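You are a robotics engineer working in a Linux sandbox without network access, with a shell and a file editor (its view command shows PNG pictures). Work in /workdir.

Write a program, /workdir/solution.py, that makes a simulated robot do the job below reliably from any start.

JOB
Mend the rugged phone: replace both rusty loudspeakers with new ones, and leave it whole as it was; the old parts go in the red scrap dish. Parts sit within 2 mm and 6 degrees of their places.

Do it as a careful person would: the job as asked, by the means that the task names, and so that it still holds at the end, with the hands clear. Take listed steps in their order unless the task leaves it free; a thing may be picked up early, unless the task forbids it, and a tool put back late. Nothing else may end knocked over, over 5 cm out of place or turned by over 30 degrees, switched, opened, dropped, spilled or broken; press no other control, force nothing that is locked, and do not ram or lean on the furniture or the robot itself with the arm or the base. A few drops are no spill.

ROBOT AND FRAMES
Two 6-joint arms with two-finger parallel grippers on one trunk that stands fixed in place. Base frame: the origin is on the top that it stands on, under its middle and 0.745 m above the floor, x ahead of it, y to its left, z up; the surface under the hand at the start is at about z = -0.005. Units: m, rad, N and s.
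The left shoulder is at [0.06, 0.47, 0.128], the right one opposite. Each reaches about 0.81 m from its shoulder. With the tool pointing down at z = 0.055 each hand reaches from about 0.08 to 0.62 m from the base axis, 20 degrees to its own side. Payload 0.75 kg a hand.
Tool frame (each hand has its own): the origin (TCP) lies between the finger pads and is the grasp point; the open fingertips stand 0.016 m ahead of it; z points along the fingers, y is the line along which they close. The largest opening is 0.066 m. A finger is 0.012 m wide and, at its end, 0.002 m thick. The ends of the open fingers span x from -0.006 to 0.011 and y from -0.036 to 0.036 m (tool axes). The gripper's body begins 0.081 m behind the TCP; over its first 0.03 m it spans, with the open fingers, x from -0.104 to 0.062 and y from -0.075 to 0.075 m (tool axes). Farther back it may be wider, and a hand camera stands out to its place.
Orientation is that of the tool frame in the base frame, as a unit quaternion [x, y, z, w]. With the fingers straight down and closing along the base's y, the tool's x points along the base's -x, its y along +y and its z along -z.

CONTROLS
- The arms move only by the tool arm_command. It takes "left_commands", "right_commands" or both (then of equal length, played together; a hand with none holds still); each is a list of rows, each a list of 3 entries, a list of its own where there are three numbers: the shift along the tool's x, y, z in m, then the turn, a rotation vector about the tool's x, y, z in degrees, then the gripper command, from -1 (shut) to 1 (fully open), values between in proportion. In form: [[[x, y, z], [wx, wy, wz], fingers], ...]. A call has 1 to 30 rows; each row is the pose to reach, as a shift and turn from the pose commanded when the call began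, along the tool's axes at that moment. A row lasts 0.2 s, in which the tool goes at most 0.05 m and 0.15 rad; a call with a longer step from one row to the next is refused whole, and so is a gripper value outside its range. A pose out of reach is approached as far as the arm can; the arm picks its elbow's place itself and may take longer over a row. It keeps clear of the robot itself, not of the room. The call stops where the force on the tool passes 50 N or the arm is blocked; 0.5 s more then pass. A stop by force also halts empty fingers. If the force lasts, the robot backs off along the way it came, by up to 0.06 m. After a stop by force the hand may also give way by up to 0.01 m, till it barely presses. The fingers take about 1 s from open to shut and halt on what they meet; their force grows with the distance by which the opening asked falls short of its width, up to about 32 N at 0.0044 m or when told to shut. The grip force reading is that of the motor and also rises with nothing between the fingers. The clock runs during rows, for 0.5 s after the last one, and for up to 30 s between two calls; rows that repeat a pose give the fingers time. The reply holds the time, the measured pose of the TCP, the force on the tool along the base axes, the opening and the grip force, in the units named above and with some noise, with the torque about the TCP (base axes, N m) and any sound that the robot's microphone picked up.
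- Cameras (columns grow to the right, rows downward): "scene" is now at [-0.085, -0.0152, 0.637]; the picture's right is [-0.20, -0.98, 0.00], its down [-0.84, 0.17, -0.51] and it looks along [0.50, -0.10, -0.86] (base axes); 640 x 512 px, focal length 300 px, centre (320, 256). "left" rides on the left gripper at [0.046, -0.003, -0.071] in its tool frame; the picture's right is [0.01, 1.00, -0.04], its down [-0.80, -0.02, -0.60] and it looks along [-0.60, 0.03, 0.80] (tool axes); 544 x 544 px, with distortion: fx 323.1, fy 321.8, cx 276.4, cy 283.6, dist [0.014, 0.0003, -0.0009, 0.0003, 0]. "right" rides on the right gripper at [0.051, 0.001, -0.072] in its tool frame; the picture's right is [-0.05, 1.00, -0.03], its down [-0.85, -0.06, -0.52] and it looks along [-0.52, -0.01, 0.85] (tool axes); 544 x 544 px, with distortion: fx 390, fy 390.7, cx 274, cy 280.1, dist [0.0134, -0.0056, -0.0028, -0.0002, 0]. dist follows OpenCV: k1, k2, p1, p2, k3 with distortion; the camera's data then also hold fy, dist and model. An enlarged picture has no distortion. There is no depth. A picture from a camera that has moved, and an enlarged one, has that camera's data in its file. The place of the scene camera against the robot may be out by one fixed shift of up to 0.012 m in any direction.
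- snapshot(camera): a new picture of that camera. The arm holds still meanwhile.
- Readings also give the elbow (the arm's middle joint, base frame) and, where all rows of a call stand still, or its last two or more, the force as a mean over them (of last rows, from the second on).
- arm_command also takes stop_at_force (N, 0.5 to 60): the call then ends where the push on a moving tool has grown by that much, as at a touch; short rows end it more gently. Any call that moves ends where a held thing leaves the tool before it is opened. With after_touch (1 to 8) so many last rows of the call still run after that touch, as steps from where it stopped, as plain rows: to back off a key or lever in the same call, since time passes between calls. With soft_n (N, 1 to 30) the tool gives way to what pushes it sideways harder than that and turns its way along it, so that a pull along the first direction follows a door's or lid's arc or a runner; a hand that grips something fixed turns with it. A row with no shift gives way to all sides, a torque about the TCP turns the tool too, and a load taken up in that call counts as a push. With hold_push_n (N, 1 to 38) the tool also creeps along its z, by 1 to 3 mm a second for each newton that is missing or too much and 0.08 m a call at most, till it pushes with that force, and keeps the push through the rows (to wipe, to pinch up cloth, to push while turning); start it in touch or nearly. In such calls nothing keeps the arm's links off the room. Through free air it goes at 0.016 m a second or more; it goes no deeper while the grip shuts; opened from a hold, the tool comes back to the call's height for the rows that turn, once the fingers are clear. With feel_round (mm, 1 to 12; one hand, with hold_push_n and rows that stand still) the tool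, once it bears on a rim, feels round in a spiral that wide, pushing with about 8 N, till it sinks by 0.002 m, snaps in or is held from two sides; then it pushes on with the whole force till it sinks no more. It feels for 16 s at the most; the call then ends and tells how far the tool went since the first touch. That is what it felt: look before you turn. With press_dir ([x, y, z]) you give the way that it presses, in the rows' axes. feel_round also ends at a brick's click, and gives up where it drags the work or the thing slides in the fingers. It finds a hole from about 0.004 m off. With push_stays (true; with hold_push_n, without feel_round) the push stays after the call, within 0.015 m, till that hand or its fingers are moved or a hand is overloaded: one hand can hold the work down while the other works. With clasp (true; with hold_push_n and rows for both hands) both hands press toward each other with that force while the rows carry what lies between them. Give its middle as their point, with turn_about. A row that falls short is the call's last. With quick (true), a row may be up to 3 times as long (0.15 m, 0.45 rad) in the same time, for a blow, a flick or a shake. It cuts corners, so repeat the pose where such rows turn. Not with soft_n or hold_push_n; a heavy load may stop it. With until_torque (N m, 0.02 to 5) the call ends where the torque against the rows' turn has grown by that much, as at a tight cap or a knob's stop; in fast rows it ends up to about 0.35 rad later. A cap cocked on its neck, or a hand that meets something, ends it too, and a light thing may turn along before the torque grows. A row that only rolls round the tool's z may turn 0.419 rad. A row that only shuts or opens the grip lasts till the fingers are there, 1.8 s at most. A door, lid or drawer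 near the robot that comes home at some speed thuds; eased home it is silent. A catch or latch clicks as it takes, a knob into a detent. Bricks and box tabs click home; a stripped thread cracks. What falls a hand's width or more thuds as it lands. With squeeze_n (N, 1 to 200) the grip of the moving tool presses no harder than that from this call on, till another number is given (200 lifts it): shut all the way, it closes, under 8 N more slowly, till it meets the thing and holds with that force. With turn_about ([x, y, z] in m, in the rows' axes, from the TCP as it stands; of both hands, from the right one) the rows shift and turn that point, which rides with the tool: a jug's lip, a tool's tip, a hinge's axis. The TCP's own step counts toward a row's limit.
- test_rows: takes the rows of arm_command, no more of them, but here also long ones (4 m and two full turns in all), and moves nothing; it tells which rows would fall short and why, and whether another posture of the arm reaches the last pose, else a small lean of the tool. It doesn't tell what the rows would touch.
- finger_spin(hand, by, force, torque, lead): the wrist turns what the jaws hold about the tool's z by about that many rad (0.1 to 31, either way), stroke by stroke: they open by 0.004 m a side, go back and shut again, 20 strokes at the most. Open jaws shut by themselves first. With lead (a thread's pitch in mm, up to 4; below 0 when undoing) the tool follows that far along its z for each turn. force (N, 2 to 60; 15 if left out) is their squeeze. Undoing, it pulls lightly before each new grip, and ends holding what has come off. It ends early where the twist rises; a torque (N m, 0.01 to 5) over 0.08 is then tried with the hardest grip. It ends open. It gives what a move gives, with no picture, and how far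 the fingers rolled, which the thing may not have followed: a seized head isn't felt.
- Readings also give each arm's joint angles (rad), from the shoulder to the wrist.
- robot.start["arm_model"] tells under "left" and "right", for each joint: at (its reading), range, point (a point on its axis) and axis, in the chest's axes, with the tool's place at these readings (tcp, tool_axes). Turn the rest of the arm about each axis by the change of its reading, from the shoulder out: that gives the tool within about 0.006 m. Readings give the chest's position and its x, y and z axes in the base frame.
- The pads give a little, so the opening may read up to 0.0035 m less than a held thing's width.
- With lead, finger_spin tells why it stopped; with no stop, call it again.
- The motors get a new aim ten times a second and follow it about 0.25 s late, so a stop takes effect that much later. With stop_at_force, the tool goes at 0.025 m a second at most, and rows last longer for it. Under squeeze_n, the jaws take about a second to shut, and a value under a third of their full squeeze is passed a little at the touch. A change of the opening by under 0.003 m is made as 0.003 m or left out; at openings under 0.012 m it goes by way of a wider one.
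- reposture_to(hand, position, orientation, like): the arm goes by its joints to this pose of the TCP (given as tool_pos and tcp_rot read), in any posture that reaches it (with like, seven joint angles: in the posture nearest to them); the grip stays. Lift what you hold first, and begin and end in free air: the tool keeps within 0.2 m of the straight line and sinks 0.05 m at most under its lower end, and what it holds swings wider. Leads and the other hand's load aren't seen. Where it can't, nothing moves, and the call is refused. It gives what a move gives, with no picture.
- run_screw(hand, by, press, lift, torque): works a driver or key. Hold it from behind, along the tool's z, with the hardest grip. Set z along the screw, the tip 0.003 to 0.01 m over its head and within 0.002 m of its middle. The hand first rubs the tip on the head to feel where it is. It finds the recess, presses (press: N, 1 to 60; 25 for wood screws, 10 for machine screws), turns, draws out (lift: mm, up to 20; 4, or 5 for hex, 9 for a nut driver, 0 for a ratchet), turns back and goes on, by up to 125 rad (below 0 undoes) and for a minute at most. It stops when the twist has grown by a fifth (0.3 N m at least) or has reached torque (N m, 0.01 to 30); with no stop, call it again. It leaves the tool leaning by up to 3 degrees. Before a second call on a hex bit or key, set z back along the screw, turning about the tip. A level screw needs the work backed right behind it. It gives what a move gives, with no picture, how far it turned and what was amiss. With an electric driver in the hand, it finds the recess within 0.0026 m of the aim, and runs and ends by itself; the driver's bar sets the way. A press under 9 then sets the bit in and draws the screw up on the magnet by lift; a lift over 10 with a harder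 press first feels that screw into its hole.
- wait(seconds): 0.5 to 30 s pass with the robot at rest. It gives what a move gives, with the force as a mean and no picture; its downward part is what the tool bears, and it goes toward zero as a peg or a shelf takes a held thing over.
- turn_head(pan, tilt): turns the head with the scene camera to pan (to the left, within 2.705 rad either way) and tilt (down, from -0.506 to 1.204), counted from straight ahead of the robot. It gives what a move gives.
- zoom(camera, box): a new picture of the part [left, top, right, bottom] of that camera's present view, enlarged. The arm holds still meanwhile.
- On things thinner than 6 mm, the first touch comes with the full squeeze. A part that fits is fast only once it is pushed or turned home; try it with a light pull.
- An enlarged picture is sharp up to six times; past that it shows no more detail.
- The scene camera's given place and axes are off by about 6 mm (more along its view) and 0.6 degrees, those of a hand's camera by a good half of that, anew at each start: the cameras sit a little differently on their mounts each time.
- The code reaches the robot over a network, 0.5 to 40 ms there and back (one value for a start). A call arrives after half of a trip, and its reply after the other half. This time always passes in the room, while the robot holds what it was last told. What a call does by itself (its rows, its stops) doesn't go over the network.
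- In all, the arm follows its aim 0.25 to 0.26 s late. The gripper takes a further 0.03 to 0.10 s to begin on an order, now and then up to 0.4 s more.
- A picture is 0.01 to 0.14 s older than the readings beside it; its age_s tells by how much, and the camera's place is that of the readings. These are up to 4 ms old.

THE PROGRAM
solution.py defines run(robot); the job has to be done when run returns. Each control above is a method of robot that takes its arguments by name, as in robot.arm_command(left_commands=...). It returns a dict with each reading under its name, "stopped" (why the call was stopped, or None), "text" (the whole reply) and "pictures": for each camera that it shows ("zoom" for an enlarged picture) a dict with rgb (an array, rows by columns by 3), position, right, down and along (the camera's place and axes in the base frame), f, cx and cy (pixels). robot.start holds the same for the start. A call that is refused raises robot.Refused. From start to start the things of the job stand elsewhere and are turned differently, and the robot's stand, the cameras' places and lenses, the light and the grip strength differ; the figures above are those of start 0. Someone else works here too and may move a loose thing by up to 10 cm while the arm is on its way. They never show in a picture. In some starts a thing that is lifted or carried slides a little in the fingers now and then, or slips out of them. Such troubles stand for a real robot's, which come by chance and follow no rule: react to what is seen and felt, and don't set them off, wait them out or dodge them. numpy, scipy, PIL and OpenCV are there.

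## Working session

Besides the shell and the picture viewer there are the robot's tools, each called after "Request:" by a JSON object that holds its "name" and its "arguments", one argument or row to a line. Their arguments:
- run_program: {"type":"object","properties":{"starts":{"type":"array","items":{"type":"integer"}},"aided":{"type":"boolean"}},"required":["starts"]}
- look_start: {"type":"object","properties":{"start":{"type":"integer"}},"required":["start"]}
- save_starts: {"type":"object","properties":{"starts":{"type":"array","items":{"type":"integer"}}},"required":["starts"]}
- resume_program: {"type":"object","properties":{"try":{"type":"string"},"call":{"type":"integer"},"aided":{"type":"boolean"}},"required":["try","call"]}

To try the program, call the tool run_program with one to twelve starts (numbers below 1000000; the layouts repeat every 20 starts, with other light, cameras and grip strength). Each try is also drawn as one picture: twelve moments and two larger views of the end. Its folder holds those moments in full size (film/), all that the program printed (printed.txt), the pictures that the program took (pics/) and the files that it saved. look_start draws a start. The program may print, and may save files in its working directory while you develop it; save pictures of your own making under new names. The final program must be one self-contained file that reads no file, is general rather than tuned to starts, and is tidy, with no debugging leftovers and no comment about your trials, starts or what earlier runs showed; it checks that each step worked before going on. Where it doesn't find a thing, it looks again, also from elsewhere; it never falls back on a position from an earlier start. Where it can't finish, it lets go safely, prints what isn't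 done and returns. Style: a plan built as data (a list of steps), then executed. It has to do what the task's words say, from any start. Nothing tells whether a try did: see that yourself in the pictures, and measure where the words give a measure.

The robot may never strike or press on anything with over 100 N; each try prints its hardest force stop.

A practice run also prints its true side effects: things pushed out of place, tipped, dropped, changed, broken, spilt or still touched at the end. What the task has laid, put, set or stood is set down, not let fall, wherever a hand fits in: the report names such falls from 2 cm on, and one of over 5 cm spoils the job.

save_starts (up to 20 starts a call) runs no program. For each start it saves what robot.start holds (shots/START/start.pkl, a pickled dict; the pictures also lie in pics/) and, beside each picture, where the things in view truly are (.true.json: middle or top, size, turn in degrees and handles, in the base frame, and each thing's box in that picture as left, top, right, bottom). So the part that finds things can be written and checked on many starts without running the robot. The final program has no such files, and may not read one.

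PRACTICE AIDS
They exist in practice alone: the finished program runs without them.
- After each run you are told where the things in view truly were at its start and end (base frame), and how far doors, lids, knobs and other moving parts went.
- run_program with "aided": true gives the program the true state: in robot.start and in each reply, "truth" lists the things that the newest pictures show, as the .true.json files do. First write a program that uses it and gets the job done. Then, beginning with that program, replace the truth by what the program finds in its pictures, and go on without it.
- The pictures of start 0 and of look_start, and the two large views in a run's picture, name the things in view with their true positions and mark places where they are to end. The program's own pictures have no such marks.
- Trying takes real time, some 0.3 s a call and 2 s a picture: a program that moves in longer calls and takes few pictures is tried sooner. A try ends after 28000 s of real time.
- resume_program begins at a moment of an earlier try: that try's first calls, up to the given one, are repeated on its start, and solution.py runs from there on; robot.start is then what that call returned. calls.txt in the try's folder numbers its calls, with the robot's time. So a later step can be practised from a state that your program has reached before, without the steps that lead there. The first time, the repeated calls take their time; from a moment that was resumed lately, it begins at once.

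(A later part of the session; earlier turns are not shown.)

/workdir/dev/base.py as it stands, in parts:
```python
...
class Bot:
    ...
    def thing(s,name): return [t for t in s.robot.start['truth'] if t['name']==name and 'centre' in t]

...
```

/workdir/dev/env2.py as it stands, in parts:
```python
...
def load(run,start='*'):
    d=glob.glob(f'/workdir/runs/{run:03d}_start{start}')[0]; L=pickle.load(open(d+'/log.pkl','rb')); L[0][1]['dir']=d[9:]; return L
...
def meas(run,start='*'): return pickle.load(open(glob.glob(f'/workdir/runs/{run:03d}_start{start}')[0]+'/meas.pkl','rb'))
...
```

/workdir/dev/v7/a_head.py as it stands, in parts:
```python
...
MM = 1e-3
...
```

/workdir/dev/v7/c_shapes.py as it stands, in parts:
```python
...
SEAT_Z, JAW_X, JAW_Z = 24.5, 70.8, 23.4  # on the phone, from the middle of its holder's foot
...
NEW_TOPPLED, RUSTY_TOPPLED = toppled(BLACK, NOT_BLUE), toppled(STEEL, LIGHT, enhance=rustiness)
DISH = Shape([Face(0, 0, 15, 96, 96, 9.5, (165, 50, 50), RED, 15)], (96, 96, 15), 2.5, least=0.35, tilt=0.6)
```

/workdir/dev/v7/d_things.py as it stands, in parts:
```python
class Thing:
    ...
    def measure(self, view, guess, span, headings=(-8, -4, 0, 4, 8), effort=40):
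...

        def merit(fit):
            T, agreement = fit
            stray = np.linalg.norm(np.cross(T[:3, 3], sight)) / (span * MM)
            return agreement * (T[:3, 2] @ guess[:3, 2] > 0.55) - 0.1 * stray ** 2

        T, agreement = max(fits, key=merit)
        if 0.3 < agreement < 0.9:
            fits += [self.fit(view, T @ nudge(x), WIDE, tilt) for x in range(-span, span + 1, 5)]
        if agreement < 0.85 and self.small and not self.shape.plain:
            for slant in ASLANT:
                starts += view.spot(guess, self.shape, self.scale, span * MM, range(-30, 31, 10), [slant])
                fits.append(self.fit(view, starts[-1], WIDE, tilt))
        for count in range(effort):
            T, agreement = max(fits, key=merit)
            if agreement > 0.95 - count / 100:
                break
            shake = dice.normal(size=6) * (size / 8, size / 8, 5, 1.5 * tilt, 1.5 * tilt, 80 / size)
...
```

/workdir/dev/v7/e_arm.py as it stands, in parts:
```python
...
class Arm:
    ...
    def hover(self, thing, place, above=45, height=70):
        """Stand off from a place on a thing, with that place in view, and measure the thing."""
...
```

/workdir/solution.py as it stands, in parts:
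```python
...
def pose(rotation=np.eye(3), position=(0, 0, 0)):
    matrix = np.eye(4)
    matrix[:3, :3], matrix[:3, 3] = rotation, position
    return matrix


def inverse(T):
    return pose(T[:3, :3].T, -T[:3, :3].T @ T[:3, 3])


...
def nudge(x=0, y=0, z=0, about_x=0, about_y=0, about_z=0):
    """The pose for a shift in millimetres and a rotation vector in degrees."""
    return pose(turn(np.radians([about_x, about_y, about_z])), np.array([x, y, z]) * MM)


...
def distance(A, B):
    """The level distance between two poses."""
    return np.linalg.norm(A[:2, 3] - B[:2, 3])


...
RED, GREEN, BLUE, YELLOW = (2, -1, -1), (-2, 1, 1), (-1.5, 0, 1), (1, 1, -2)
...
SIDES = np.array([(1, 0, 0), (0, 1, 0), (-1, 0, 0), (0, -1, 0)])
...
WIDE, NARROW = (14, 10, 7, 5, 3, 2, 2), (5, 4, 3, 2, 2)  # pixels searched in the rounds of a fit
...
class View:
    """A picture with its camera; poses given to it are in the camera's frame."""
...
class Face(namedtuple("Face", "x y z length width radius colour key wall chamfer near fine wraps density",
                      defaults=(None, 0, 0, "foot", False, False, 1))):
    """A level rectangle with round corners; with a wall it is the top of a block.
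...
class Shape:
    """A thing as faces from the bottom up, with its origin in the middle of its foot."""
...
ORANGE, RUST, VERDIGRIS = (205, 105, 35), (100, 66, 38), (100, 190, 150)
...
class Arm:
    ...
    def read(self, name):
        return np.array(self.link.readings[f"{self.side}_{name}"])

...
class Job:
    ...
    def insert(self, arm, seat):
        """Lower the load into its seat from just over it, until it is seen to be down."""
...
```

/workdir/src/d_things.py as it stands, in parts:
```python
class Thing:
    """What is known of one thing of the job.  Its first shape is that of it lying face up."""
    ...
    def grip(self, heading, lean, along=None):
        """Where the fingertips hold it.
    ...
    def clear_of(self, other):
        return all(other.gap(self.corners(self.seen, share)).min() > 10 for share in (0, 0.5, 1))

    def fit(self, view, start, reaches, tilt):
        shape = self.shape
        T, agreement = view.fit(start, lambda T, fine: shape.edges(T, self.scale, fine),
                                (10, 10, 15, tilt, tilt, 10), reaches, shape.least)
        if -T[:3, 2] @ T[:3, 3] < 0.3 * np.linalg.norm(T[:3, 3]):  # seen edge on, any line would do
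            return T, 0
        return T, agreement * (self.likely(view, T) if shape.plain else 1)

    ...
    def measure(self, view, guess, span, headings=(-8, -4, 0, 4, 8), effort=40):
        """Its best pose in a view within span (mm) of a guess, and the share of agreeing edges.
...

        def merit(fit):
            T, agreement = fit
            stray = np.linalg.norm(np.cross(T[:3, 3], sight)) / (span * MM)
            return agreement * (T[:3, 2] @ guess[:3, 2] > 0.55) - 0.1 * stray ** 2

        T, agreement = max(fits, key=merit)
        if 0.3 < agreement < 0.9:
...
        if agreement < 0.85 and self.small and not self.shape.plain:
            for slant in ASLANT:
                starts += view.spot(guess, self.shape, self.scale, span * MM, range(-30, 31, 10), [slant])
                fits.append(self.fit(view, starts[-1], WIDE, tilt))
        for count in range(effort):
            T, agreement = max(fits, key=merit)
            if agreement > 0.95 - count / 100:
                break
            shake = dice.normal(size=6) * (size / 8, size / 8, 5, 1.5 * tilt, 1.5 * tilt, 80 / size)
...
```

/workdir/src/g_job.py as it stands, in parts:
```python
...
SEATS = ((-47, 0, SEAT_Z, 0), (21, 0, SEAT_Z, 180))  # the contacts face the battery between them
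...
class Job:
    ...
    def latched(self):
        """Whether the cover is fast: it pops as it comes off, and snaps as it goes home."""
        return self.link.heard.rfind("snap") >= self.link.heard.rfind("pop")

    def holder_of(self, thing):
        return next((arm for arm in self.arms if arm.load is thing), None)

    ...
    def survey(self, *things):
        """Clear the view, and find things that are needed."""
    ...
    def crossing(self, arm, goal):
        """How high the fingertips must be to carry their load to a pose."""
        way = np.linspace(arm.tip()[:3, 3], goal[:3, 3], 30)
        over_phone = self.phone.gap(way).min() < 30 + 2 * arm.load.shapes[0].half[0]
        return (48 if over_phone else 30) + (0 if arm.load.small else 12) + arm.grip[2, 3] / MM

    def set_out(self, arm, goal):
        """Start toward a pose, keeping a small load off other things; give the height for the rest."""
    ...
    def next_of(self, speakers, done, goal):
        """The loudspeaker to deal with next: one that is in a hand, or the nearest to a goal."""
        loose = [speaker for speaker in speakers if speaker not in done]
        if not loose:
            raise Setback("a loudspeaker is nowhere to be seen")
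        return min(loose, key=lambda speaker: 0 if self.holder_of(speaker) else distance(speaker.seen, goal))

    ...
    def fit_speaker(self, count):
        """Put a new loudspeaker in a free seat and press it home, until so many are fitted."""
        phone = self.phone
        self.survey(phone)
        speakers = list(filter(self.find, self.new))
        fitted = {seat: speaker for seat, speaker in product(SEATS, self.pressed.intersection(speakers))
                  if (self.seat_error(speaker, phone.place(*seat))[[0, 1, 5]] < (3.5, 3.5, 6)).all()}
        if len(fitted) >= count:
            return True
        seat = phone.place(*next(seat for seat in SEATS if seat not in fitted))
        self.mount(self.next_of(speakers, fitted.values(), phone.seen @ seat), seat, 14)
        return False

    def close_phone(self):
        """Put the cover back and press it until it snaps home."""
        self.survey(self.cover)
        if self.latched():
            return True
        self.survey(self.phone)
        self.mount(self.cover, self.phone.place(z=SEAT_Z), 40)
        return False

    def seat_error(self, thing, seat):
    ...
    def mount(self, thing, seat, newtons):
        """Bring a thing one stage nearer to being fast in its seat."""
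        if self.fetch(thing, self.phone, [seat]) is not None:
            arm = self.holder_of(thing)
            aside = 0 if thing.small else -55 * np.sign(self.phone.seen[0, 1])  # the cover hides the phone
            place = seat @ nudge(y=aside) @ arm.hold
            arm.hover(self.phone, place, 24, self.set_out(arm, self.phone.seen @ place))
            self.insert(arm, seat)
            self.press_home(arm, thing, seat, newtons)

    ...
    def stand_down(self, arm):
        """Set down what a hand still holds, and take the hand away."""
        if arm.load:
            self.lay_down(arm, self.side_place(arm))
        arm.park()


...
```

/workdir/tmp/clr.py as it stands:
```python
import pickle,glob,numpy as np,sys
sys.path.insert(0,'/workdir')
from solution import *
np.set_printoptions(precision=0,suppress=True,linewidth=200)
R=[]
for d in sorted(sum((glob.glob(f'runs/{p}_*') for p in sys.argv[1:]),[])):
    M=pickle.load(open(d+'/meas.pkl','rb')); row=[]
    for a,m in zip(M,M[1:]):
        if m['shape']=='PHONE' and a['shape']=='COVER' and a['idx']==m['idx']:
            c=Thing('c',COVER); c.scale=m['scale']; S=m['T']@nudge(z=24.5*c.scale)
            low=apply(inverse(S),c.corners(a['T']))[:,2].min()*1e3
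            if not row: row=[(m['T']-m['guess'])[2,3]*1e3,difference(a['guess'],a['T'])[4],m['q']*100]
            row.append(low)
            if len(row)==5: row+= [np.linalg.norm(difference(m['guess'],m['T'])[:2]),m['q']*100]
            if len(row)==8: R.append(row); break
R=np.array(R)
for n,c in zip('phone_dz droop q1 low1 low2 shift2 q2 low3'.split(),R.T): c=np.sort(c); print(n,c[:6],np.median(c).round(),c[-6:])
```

View /workdir/tmp/a.png

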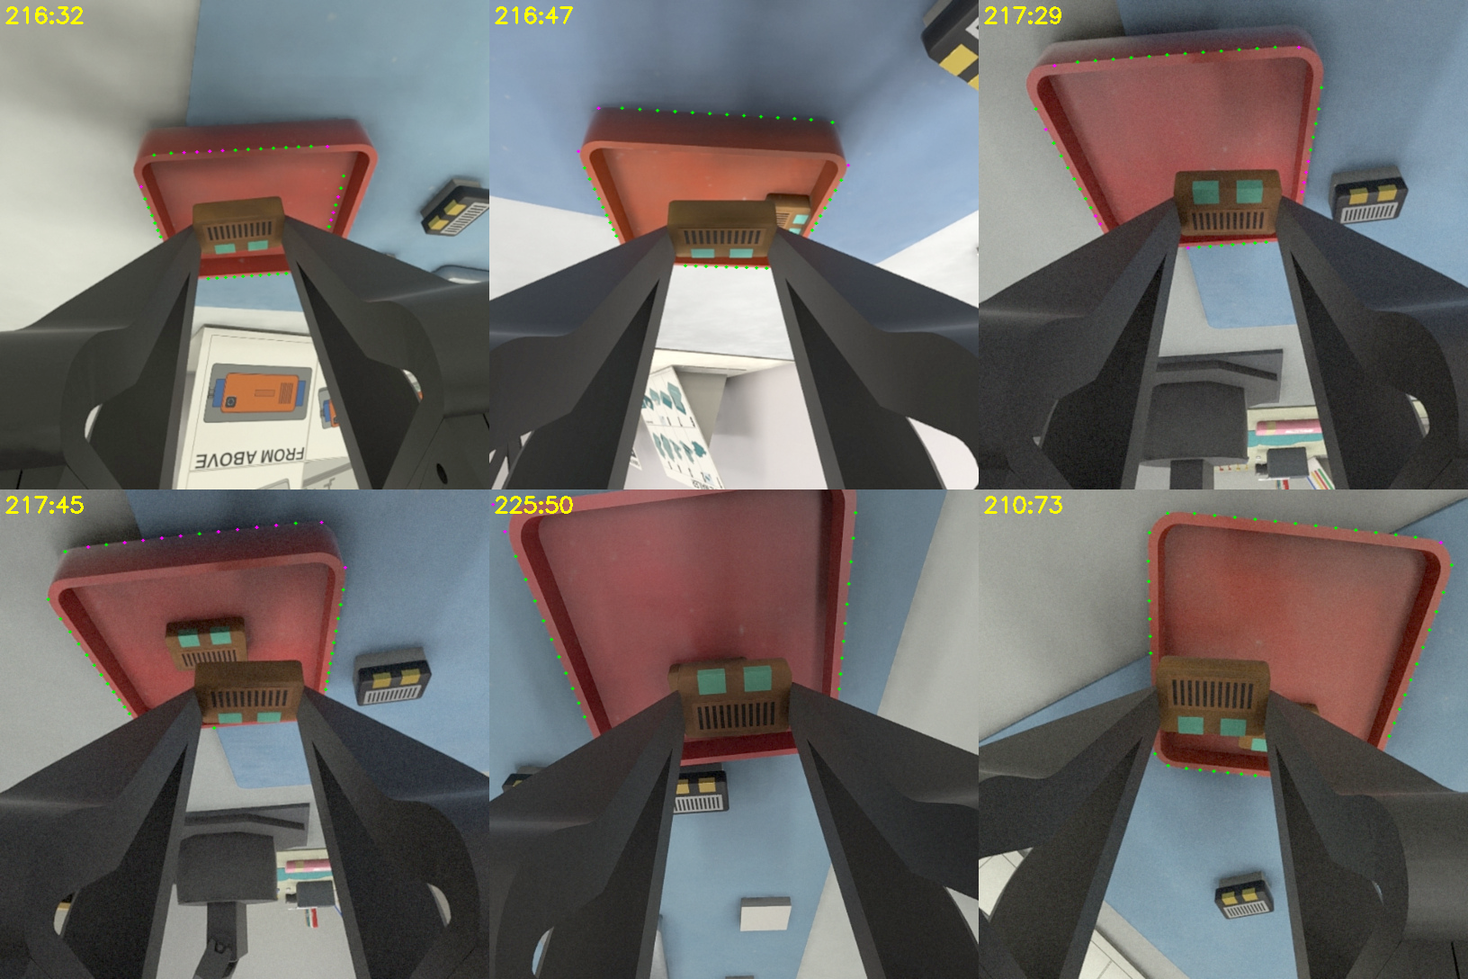

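```bash
cd /workdir; nproc; python3 - <<'E'
p='src/d_things.py'; s=open(p).read()
old="""            fits += [self.fit(view, T @ nudge(x), WIDE, tilt) for x in range(-span, span + 1, 5)]
"""
new="""            slides = product(SIDES[:1 if self.small else 2], range(-span, span + 1, 5))
            fits += [self.fit(view, T @ nudge(*way * length), WIDE, tilt) for way, length in slides]
"""
if old in s: open(p,'w').write(s.replace(old,new))
E
./build.sh; cat > tmp/dv.py <<'E'
import os; os.environ['OMP_NUM_THREADS']=os.environ['OPENBLAS_NUM_THREADS']='1'
import pickle,glob,numpy as np,sys,cv2
sys.path.insert(0,'/workdir')
from solution import *
from multiprocessing import Pool
cv2.setNumThreads(1)
np.set_printoptions(precision=2,suppress=True,linewidth=200)
if not os.path.exists('tmp/dishviews.pkl'):
    out=[]
    for d in sorted(glob.glob('runs/04[589]_*')+glob.glob('runs/05[02]_*')):
        M=pickle.load(open(d+'/meas.pkl','rb')); L=pickle.load(open(d+'/log.pkl','rb')); sc=0
        for k,m in enumerate(M):
            if m['shape']=='DISH' and 'effort' not in m['kw']:
                if m['cam'][2,3]>.3:
                    sc+=1
                    if sc not in (1,4): continue
                out.append((f"{d[6:8]}:{d.split('start')[1]}:{k}",m,list(L[m['idx']][2]['pictures'].values())[0]))
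    pickle.dump(out,open('tmp/dishviews.pkl','wb'))
D=pickle.load(open('tmp/dishviews.pkl','rb'))
F=lambda near: Face(0,0,15,96,96,9.5,(165,50,50),RED,15,near=near)
VAR={'old':([F('foot')],.35),'foot.6':([F('foot')],.6),'crease.6':([F('crease')],.6),'both.6':([F('foot'),F('crease')],.6),'both.5':([F('foot'),F('crease')],.5)}
class C: rust=RUST
def job(i):
    n,m,p=D[i]; v=View(C(),{**p,'rgb':cv2.imdecode(p['jpg'],1)[...,::-1]}); v.pose=m['cam']; v.clear=np.unpackbits(m['clear'])[:v.clear.size].reshape(v.clear.shape)
    res={}
    for k,(f,l) in VAR.items():
        t=Thing('d',Shape(f,(96,96,15),2.5,least=l,tilt=.6)); t.scale=m['scale']; res[k]=t.measure(v,m['guess'],m['span'],*m['a'])
    t=Thing('d',Shape(VAR['both.6'][0],(96,96,15),2.5,least=1,tilt=.6)); t.scale=m['scale']; g=inverse(v.pose)@m['guess']
    fits=[t.fit(v,inverse(v.pose)@r[0],NARROW,2) for r in res.values()]
    if m['cam'][2,3]<.3: fits+=[t.fit(v,inverse(v.pose)@m['T']@nudge(x,y),WIDE,2) for x in range(-18,19,6) for y in range(-18,19,6)]
    ref=v.pose@max(fits,key=lambda f:f[1])[0]
    return n,m['cam'][2,3]<.3,{k:(distance(T,ref)*1e3,q) for k,(T,q) in res.items()}
with Pool() as P: R=P.map(job,range(len(D)))
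for hand in (True,False):
    print('hand' if hand else 'scene',sum(r[1]==hand for r in R))
    for k in VAR:
        print(' ',k,'min q',np.sort([r[2][k][1] for r in R if r[1]==hand])[:5],'off:',[(r[0],round(r[2][k][0]),round(float(r[2][k][1]),2)) for r in R if r[1]==hand and r[2][k][0]>(4 if hand else 12)])
E
time python3 tmp/dv.py
```

```text
2
hand 106
  old min q [0.82 0.84 0.84 0.84 0.86] off: [('45:113:31', 10, 0.89), ('45:114:49', 7, 0.98), ('45:117:44', 7, 0.98), ('45:117:59', 5, 0.91), ('49:134:48', 6, 0.95), ('50:137:60', 7, 0.87), ('50:139:69', 12, 1.0), ('50:144:132', 5, 0.98), ('52:213:26', 6, 0.84), ('52:216:32', 22, 0.84), ('52:217:29', 6, 0.86), ('52:217:45', 20, 0.82), ('52:219:35', 6, 0.87), ('52:225:50', 15, 0.91)]
  foot.6 min q [0.58 0.6  0.63 0.64 0.74] off: [('45:110:29', 7, 0.64), ('45:113:31', 10, 0.89), ('45:114:49', 7, 0.96), ('45:117:44', 7, 0.98), ('45:117:59', 5, 0.91), ('48:130:32', 5, 0.58), ('49:115:26', 8, 0.79), ('49:134:48', 6, 0.95), ('50:137:60', 7, 0.87), ('50:139:69', 12, 0.74), ('50:144:27', 6, 0.89), ('50:144:132', 5, 0.98), ('52:213:26', 6, 0.84), ('52:216:32', 22, 0.84), ('52:217:29', 6, 0.86), ('52:217:45', 20, 0.82), ('52:219:35', 6, 0.87)]
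  crease.6 min q [0.56 0.6  0.63 0.65 0.72] off: [('48:129:53', 5, 0.72), ('49:132:28', 6, 0.82), ('50:138:81', 6, 0.87), ('50:139:69', 12, 0.74), ('50:142:38', 5, 0.84), ('52:216:32', 20, 0.82)]
  both.6 min q [0.57 0.6  0.63 0.67 0.7 ] off: [('45:117:59', 5, 0.87), ('50:142:38', 6, 0.8), ('52:216:32', 22, 0.8)]
  both.5 min q [0.69 0.71 0.74 0.76 0.78] off: [('45:117:59', 5, 0.89), ('50:139:69', 12, 0.89), ('52:216:32', 22, 0.8)]
scene 108
  old min q [0.89 0.91 0.91 0.91 0.91] off: [('45:109:3', 26, 0.98), ('45:109:43', 26, 0.96), ('45:112:37', 16, 0.96), ('45:113:3', 20, 1.0), ('45:113:37', 19, 0.98), ('45:114:3', 21, 0.96), ('45:116:3', 33, 1.0), ('45:116:38', 31, 1.0), ('45:118:3', 24, 0.96), ('45:118:36', 22, 0.96), ('45:119:3', 43, 0.96), ('45:119:40', 40, 0.96), ('48:121:3', 19, 0.96), ('48:121:39', 18, 0.98), ('48:122:3', 35, 1.0), ('48:124:3', 24, 0.96), ('48:124:33', 22, 0.96), ('48:125:3', 14, 0.95), ('48:125:32', 15, 0.96), ('48:126:3', 31, 0.98), ('48:126:36', 29, 1.0), ('48:127:3', 25, 0.96), ('48:127:38', 24, 0.96), ('48:129:3', 13, 0.98), ('48:129:35', 28, 0.98), ('49:118:3', 24, 0.98), ('49:118:35', 22, 0.98), ('49:127:3', 25, 0.96), ('49:127:38', 25, 0.96), ('49:132:3', 15, 0.96), ('49:132:34', 15, 0.95), ('49:133:3', 20, 1.0), ('49:133:32', 19, 0.98), ('49:134:3', 22, 0.96), ('49:134:39', 20, 0.96), ('50:136:3', 33, 1.0), ('50:136:38', 32, 1.0), ('50:139:3', 42, 1.0), ('50:139:46', 41, 0.98), ('50:141:3', 18, 0.96), ('50:141:116', 18, 0.96), ('50:142:3', 35, 1.0), ('50:142:44', 31, 1.0), ('50:144:3', 24, 0.98), ('50:144:33', 23, 0.96), ('52:205:3', 13, 0.96), ('52:205:35', 13, 0.96), ('52:212:3', 16, 0.96), ('52:212:34', 14, 0.95), ('52:213:3', 19, 1.0), ('52:213:32', 18, 0.98), ('52:214:3', 22, 0.98), ('52:214:39', 21, 0.96), ('52:216:3', 33, 1.0),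 ('52:216:38', 29, 1.0), ('52:218:3', 24, 0.95), ('52:218:35', 22, 0.96), ('52:219:3', 40, 1.0), ('52:219:41', 40, 0.98), ('52:225:3', 12, 0.98)]
  foot.6 min q [0.89 0.91 0.91 0.91 0.91] off: [('45:109:3', 26, 0.98), ('45:109:43', 26, 0.96), ('45:112:37', 16, 0.96), ('45:113:3', 20, 1.0), ('45:113:37', 19, 0.98), ('45:114:3', 21, 0.96), ('45:116:3', 33, 1.0), ('45:116:38', 31, 1.0), ('45:118:3', 24, 0.96), ('45:118:36', 22, 0.96), ('45:119:3', 43, 0.96), ('45:119:40', 40, 0.96), ('48:121:3', 19, 0.96), ('48:121:39', 18, 0.98), ('48:122:3', 35, 1.0), ('48:124:3', 24, 0.96), ('48:124:33', 22, 0.96), ('48:125:3', 14, 0.95), ('48:125:32', 15, 0.96), ('48:126:3', 31, 0.98), ('48:126:36', 29, 1.0), ('48:127:3', 25, 0.96), ('48:127:38', 24, 0.96), ('48:129:3', 13, 0.98), ('48:129:35', 28, 0.98), ('49:118:3', 24, 0.98), ('49:118:35', 22, 0.98), ('49:127:3', 25, 0.96), ('49:127:38', 25, 0.96), ('49:132:3', 15, 0.96), ('49:132:34', 15, 0.95), ('49:133:3', 20, 1.0), ('49:133:32', 19, 0.98), ('49:134:3', 22, 0.96), ('49:134:39', 20, 0.96), ('50:136:3', 33, 1.0), ('50:136:38', 32, 1.0), ('50:139:3', 42, 1.0), ('50:139:46', 41, 0.98), ('50:141:3', 18, 0.96), ('50:141:116', 18, 0.96), ('50:142:3', 35, 1.0), ('50:142:44', 31, 1.0), ('50:144:3', 24, 0.98), ('50:144:33', 23, 0.96), ('52:205:3', 13, 0.96), ('52:205:35', 13, 0.96), ('52:212:3', 16, 0.96), ('52:212:34', 14, 0.95), ('52:213:3', 19, 1.0), ('52:213:32', 18, 0.98), ('52:214:3', 22, 0.98), ('52:214:39', 21, 0.96), ('52:216:3', 33, 1.0), ('52:216:38', 29, 1.0), ('52:218:3', 24, 0.95), ('52:218:35', 22, 0.96), ('52:219:3', 40, 1.0), ('52:219:41', 40, 0.98), ('52:225:3', 12, 0.98)]
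  crease.6 min q [0.88 0.88 0.88 0.88 0.88] off: [('48:122:36', 32, 0.98), ('48:129:3', 15, 0.98)]
  both.6 min q [0.76 0.78 0.78 0.79 0.79] off: []
  both.5 min q [0.76 0.78 0.78 0.79 0.79] off: []
real	2m40.795s
user	5m7.369s
sys	0m0.715s
```

```bash
cd /workdir && cat > tmp/dv2.py <<'E'
import pickle,numpy as np,sys,cv2
sys.path.insert(0,'/workdir')
from solution import *
D=pickle.load(open('tmp/dishviews.pkl','rb'))
F=lambda near,h=15: Face(0,0,h,96,96,9.5,(165,50,50),RED,h,near=near)
VAR={'foot':[F('foot')],'crease':[F('crease')],'both':[F('foot'),F('crease')]}
class C: rust=RUST
for n,m,p in D:
    r,s,k=n.split(':')
    if r!='52' or k!='3': continue
    L=pickle.load(open(f'runs/0{r}_start{s}/states.pkl','rb'))['start']
    tr=[t for t in L['truth'] if t['name']=='red scrap dish' and 'foot_top_z' in t][-1]
    v=View(C(),{**p,'rgb':cv2.imdecode(p['jpg'],1)[...,::-1]}); v.pose=m['cam']; o=[]
    for k,f in VAR.items():
        t=Thing('d',Shape(f,(96,96,15),2.5,least=.5,tilt=.6)); T,q=t.measure(v,m['guess'],m['span'],*m['a']); e=v.pose[2,3]
        o.append(f"{k} {96*(tr['foot_top_z'][0]-e)/(T[2,3]-e):.0f} q{q:.2f}")
    print(s,tr.get('size'),tr['foot_top_z'],*o)
E
python3 tmp/dv2.py
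```

```text
205 [0.097, 0.097, 0.016] [0.001, 0.018] foot 94 q0.96 crease 97 q1.00 both 97 q0.86
210 [0.097, 0.097, 0.015] [0.004, 0.019] foot 100 q0.96 crease 100 q0.98 both 100 q0.91
211 [0.09, 0.09, 0.015] [0.004, 0.019] foot 90 q0.98 crease 90 q1.00 both 90 q1.00
212 [0.093, 0.093, 0.015] [-0.003, 0.012] foot 89 q0.96 crease 91 q1.00 both 91 q0.88
213 [0.091, 0.091, 0.016] [-0.002, 0.015] foot 89 q1.00 crease 93 q0.96 both 93 q0.86
214 [0.091, 0.091, 0.016] [-0.002, 0.014] foot 89 q0.98 crease 92 q0.95 both 92 q0.90
215 [0.095, 0.095, 0.015] [-0.001, 0.015] foot 95 q0.96 crease 96 q1.00 both 96 q0.95
216 [0.091, 0.091, 0.016] [0.005, 0.021] foot 86 q1.00 crease 91 q0.98 both 91 q0.90
217 [0.09, 0.09, 0.015] [0.002, 0.017] foot 90 q0.96 crease 92 q0.98 both 92 q0.89
218 [0.089, 0.089, 0.016] [0.005, 0.02] foot 88 q0.95 crease 91 q1.00 both 91 q0.95
219 [0.096, 0.096, 0.015] [-0.002, 0.013] foot 92 q1.00 crease 98 q0.96 both 98 q0.88
225 [0.097, 0.097, 0.016] [0.001, 0.018] foot 94 q0.98 crease 97 q1.00 both 97 q0.87
```

```bash
cd /workdir && sed "s/'COVER'/'NEW'/; s/'c',COVER/'c',NEW/" tmp/clr.py > tmp/clr2.py && python3 tmp/clr2.py '04[589]' 050 052; python3 - <<'E'
def sub(p,old,new):
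    s=open(p).read()
    if new in s: return
    assert s.count(old)==1,old
    open(p,'w').write(s.replace(old,new))
sub('src/c_shapes.py',"DISH = Shape([Face(0, 0, 15, 96, 96, 9.5, (165, 50, 50), RED, 15)], (96, 96, 15), 2.5, least=0.35, tilt=0.6)",
"""DISH = Shape([Face(0, 0, 15, 96, 96, 9.5, (165, 50, 50), RED, 15, near="crease")],
             (96, 96, 15), 2.5, least=0.5, tilt=0.6)""")
g='src/g_job.py'
sub(g,'''        """How high the fingertips must be to carry their load to a pose."""''',
'''        """How high the fingertips must be to carry their load to a pose; the cover may droop."""''')
sub(g,"(48 if over_phone else 30) + (0 if arm.load.small else 12) + arm.grip[2, 3] / MM",
"(48 if over_phone else 30) * (1 if arm.load.small else 1.5) + arm.grip[2, 3] / MM")
sub(g,"""            aside = 0 if thing.small else -55 * np.sign(self.phone.seen[0, 1])  # the cover hides the phone
            place = seat @ nudge(y=aside) @ arm.hold
            arm.hover(self.phone, place, 24, self.set_out(arm, self.phone.seen @ place))
""","""            aside, above = (0, 24) if thing.small else (60, 42)  # the cover would hide the phone
            place = seat @ nudge(y=-aside * np.sign(self.phone.seen[0, 1])) @ arm.hold
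            arm.hover(self.phone, place, above, self.set_out(arm, self.phone.seen @ place))
""")
sub(g,"""        seat = phone.place(*next(seat for seat in SEATS if seat not in fitted))
        self.mount(self.next_of(speakers, fitted.values(), phone.seen @ seat), seat, 14)
        return False
""","""        seat = phone.place(*next(seat for seat in SEATS if seat not in fitted))
        if self.holder_of(self.cover):
            self.stand_down(self.holder_of(self.cover))
        else:
            self.mount(self.next_of(speakers, fitted.values(), phone.seen @ seat), seat, 14)
        return False
""")
sub(g,'''        """Put the cover back and press it until it snaps home."""
        self.survey(self.cover)
        if self.latched():
            return True
        self.survey(self.phone)
        self.mount(self.cover, self.phone.place(z=SEAT_Z), 40)
        return False
''','''        """See that the loudspeakers still sit right, put the cover back and press it until it snaps."""
        phone, cover = self.phone, self.cover
        self.survey(cover)
        if self.latched():
            return True
        self.survey(phone)
        covered = not (self.holder_of(cover) or cover.clear_of(phone))
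        if covered or self.fit_speaker(len(SEATS)):
            self.mount(cover, phone.place(z=SEAT_Z), 40)
        return False
''')
E
./build.sh dev 12; awk 'length>110' src/*; cd /tmp/sm && python3 /workdir/tmp/smoke.py | tail -1; cd /workdir; W=150 ./tr 52 210 | grep -v '^[0-9]* c[0-9]' | grep -B14 -A2 'SETBACK the hand'
```

```text
phone_dz [-12. -11. -10.  -8.  -7.  -6.] -2.0 [4. 4. 4. 4. 5. 5.]
droop [-1. -1. -0. -0. -0. -0.] -0.0 [0. 0. 0. 0. 0. 0.]
q1 [70. 78. 78. 80. 81. 81.] 91.0 [ 97.  97. 100. 100. 100. 100.]
low1 [17. 19. 19. 20. 20. 21.] 27.0 [30. 30. 30. 30. 31. 31.]
low2 [ 7.  9.  9. 10. 10. 10.] 12.0 [14. 14. 14. 14. 14. 14.]
shift2 [0. 0. 0. 0. 0. 0.] 1.0 [2. 3. 4. 4. 4. 4.]
q2 [74. 83. 83. 83. 83. 84.] 93.0 [ 97.  98. 100. 100. 100. 100.]
low3 [4. 4. 4. 4. 4. 4.] 5.0 [5. 5. 5. 5. 5. 5.]
406 m128 scene PHONE 0.95 [14. -13.4 26.6 0.3 0.6 0.1]
406 - pick_up left cover 0 0
409 m129 left COVER 1.0 [-12.5 18.6 -6.5 2.1 -1.4 -2.7]
411 m130 left COVER 1.0 [-3.3 -1.1 -0.1 0 0.6 -0.3]
422 settle 10 [-0.4 0.1 0 ] [-0.3 0 -0.1]
423 m131 left COVER 1.0 [-0.6 0.2 -0.3 0.1 0.1 -0.1]
424 settle 0 [4.1 -0.8 8.5] [ 1. 0.1 -0.3]
427 m132 left COVER 1.0 [-0.2 -0.4 0.1 -0.1 0 -0.1]
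428 settle 1 [5.5 -1. 8.7] [ 1.2 0 -0.2]
431 m133 left COVER 1.0 [0.3 0.3 0.1 0.1 0 0.2]
432 settle 1 [5.9 -1.3 8.7] [1.5 0.1 0.1]
435 m134 left COVER 1.0 [-0.3 -0.3 -0.2 0 0 -0.2]
436 settle 1 [5.6 -1.7 8.9] [ 1.5 0.2 -0.1]
439 m135 left COVER 1.0 [0.1 0.2 0.3 -0.1 0 -0.1]
439 SETBACK the hand does not come to rest at the cover
441 == close_phone
445 m136 scene COVER 0.99 [2.6 -7.4 19.1 -0.3 -0.5 3.3]reached first call
```

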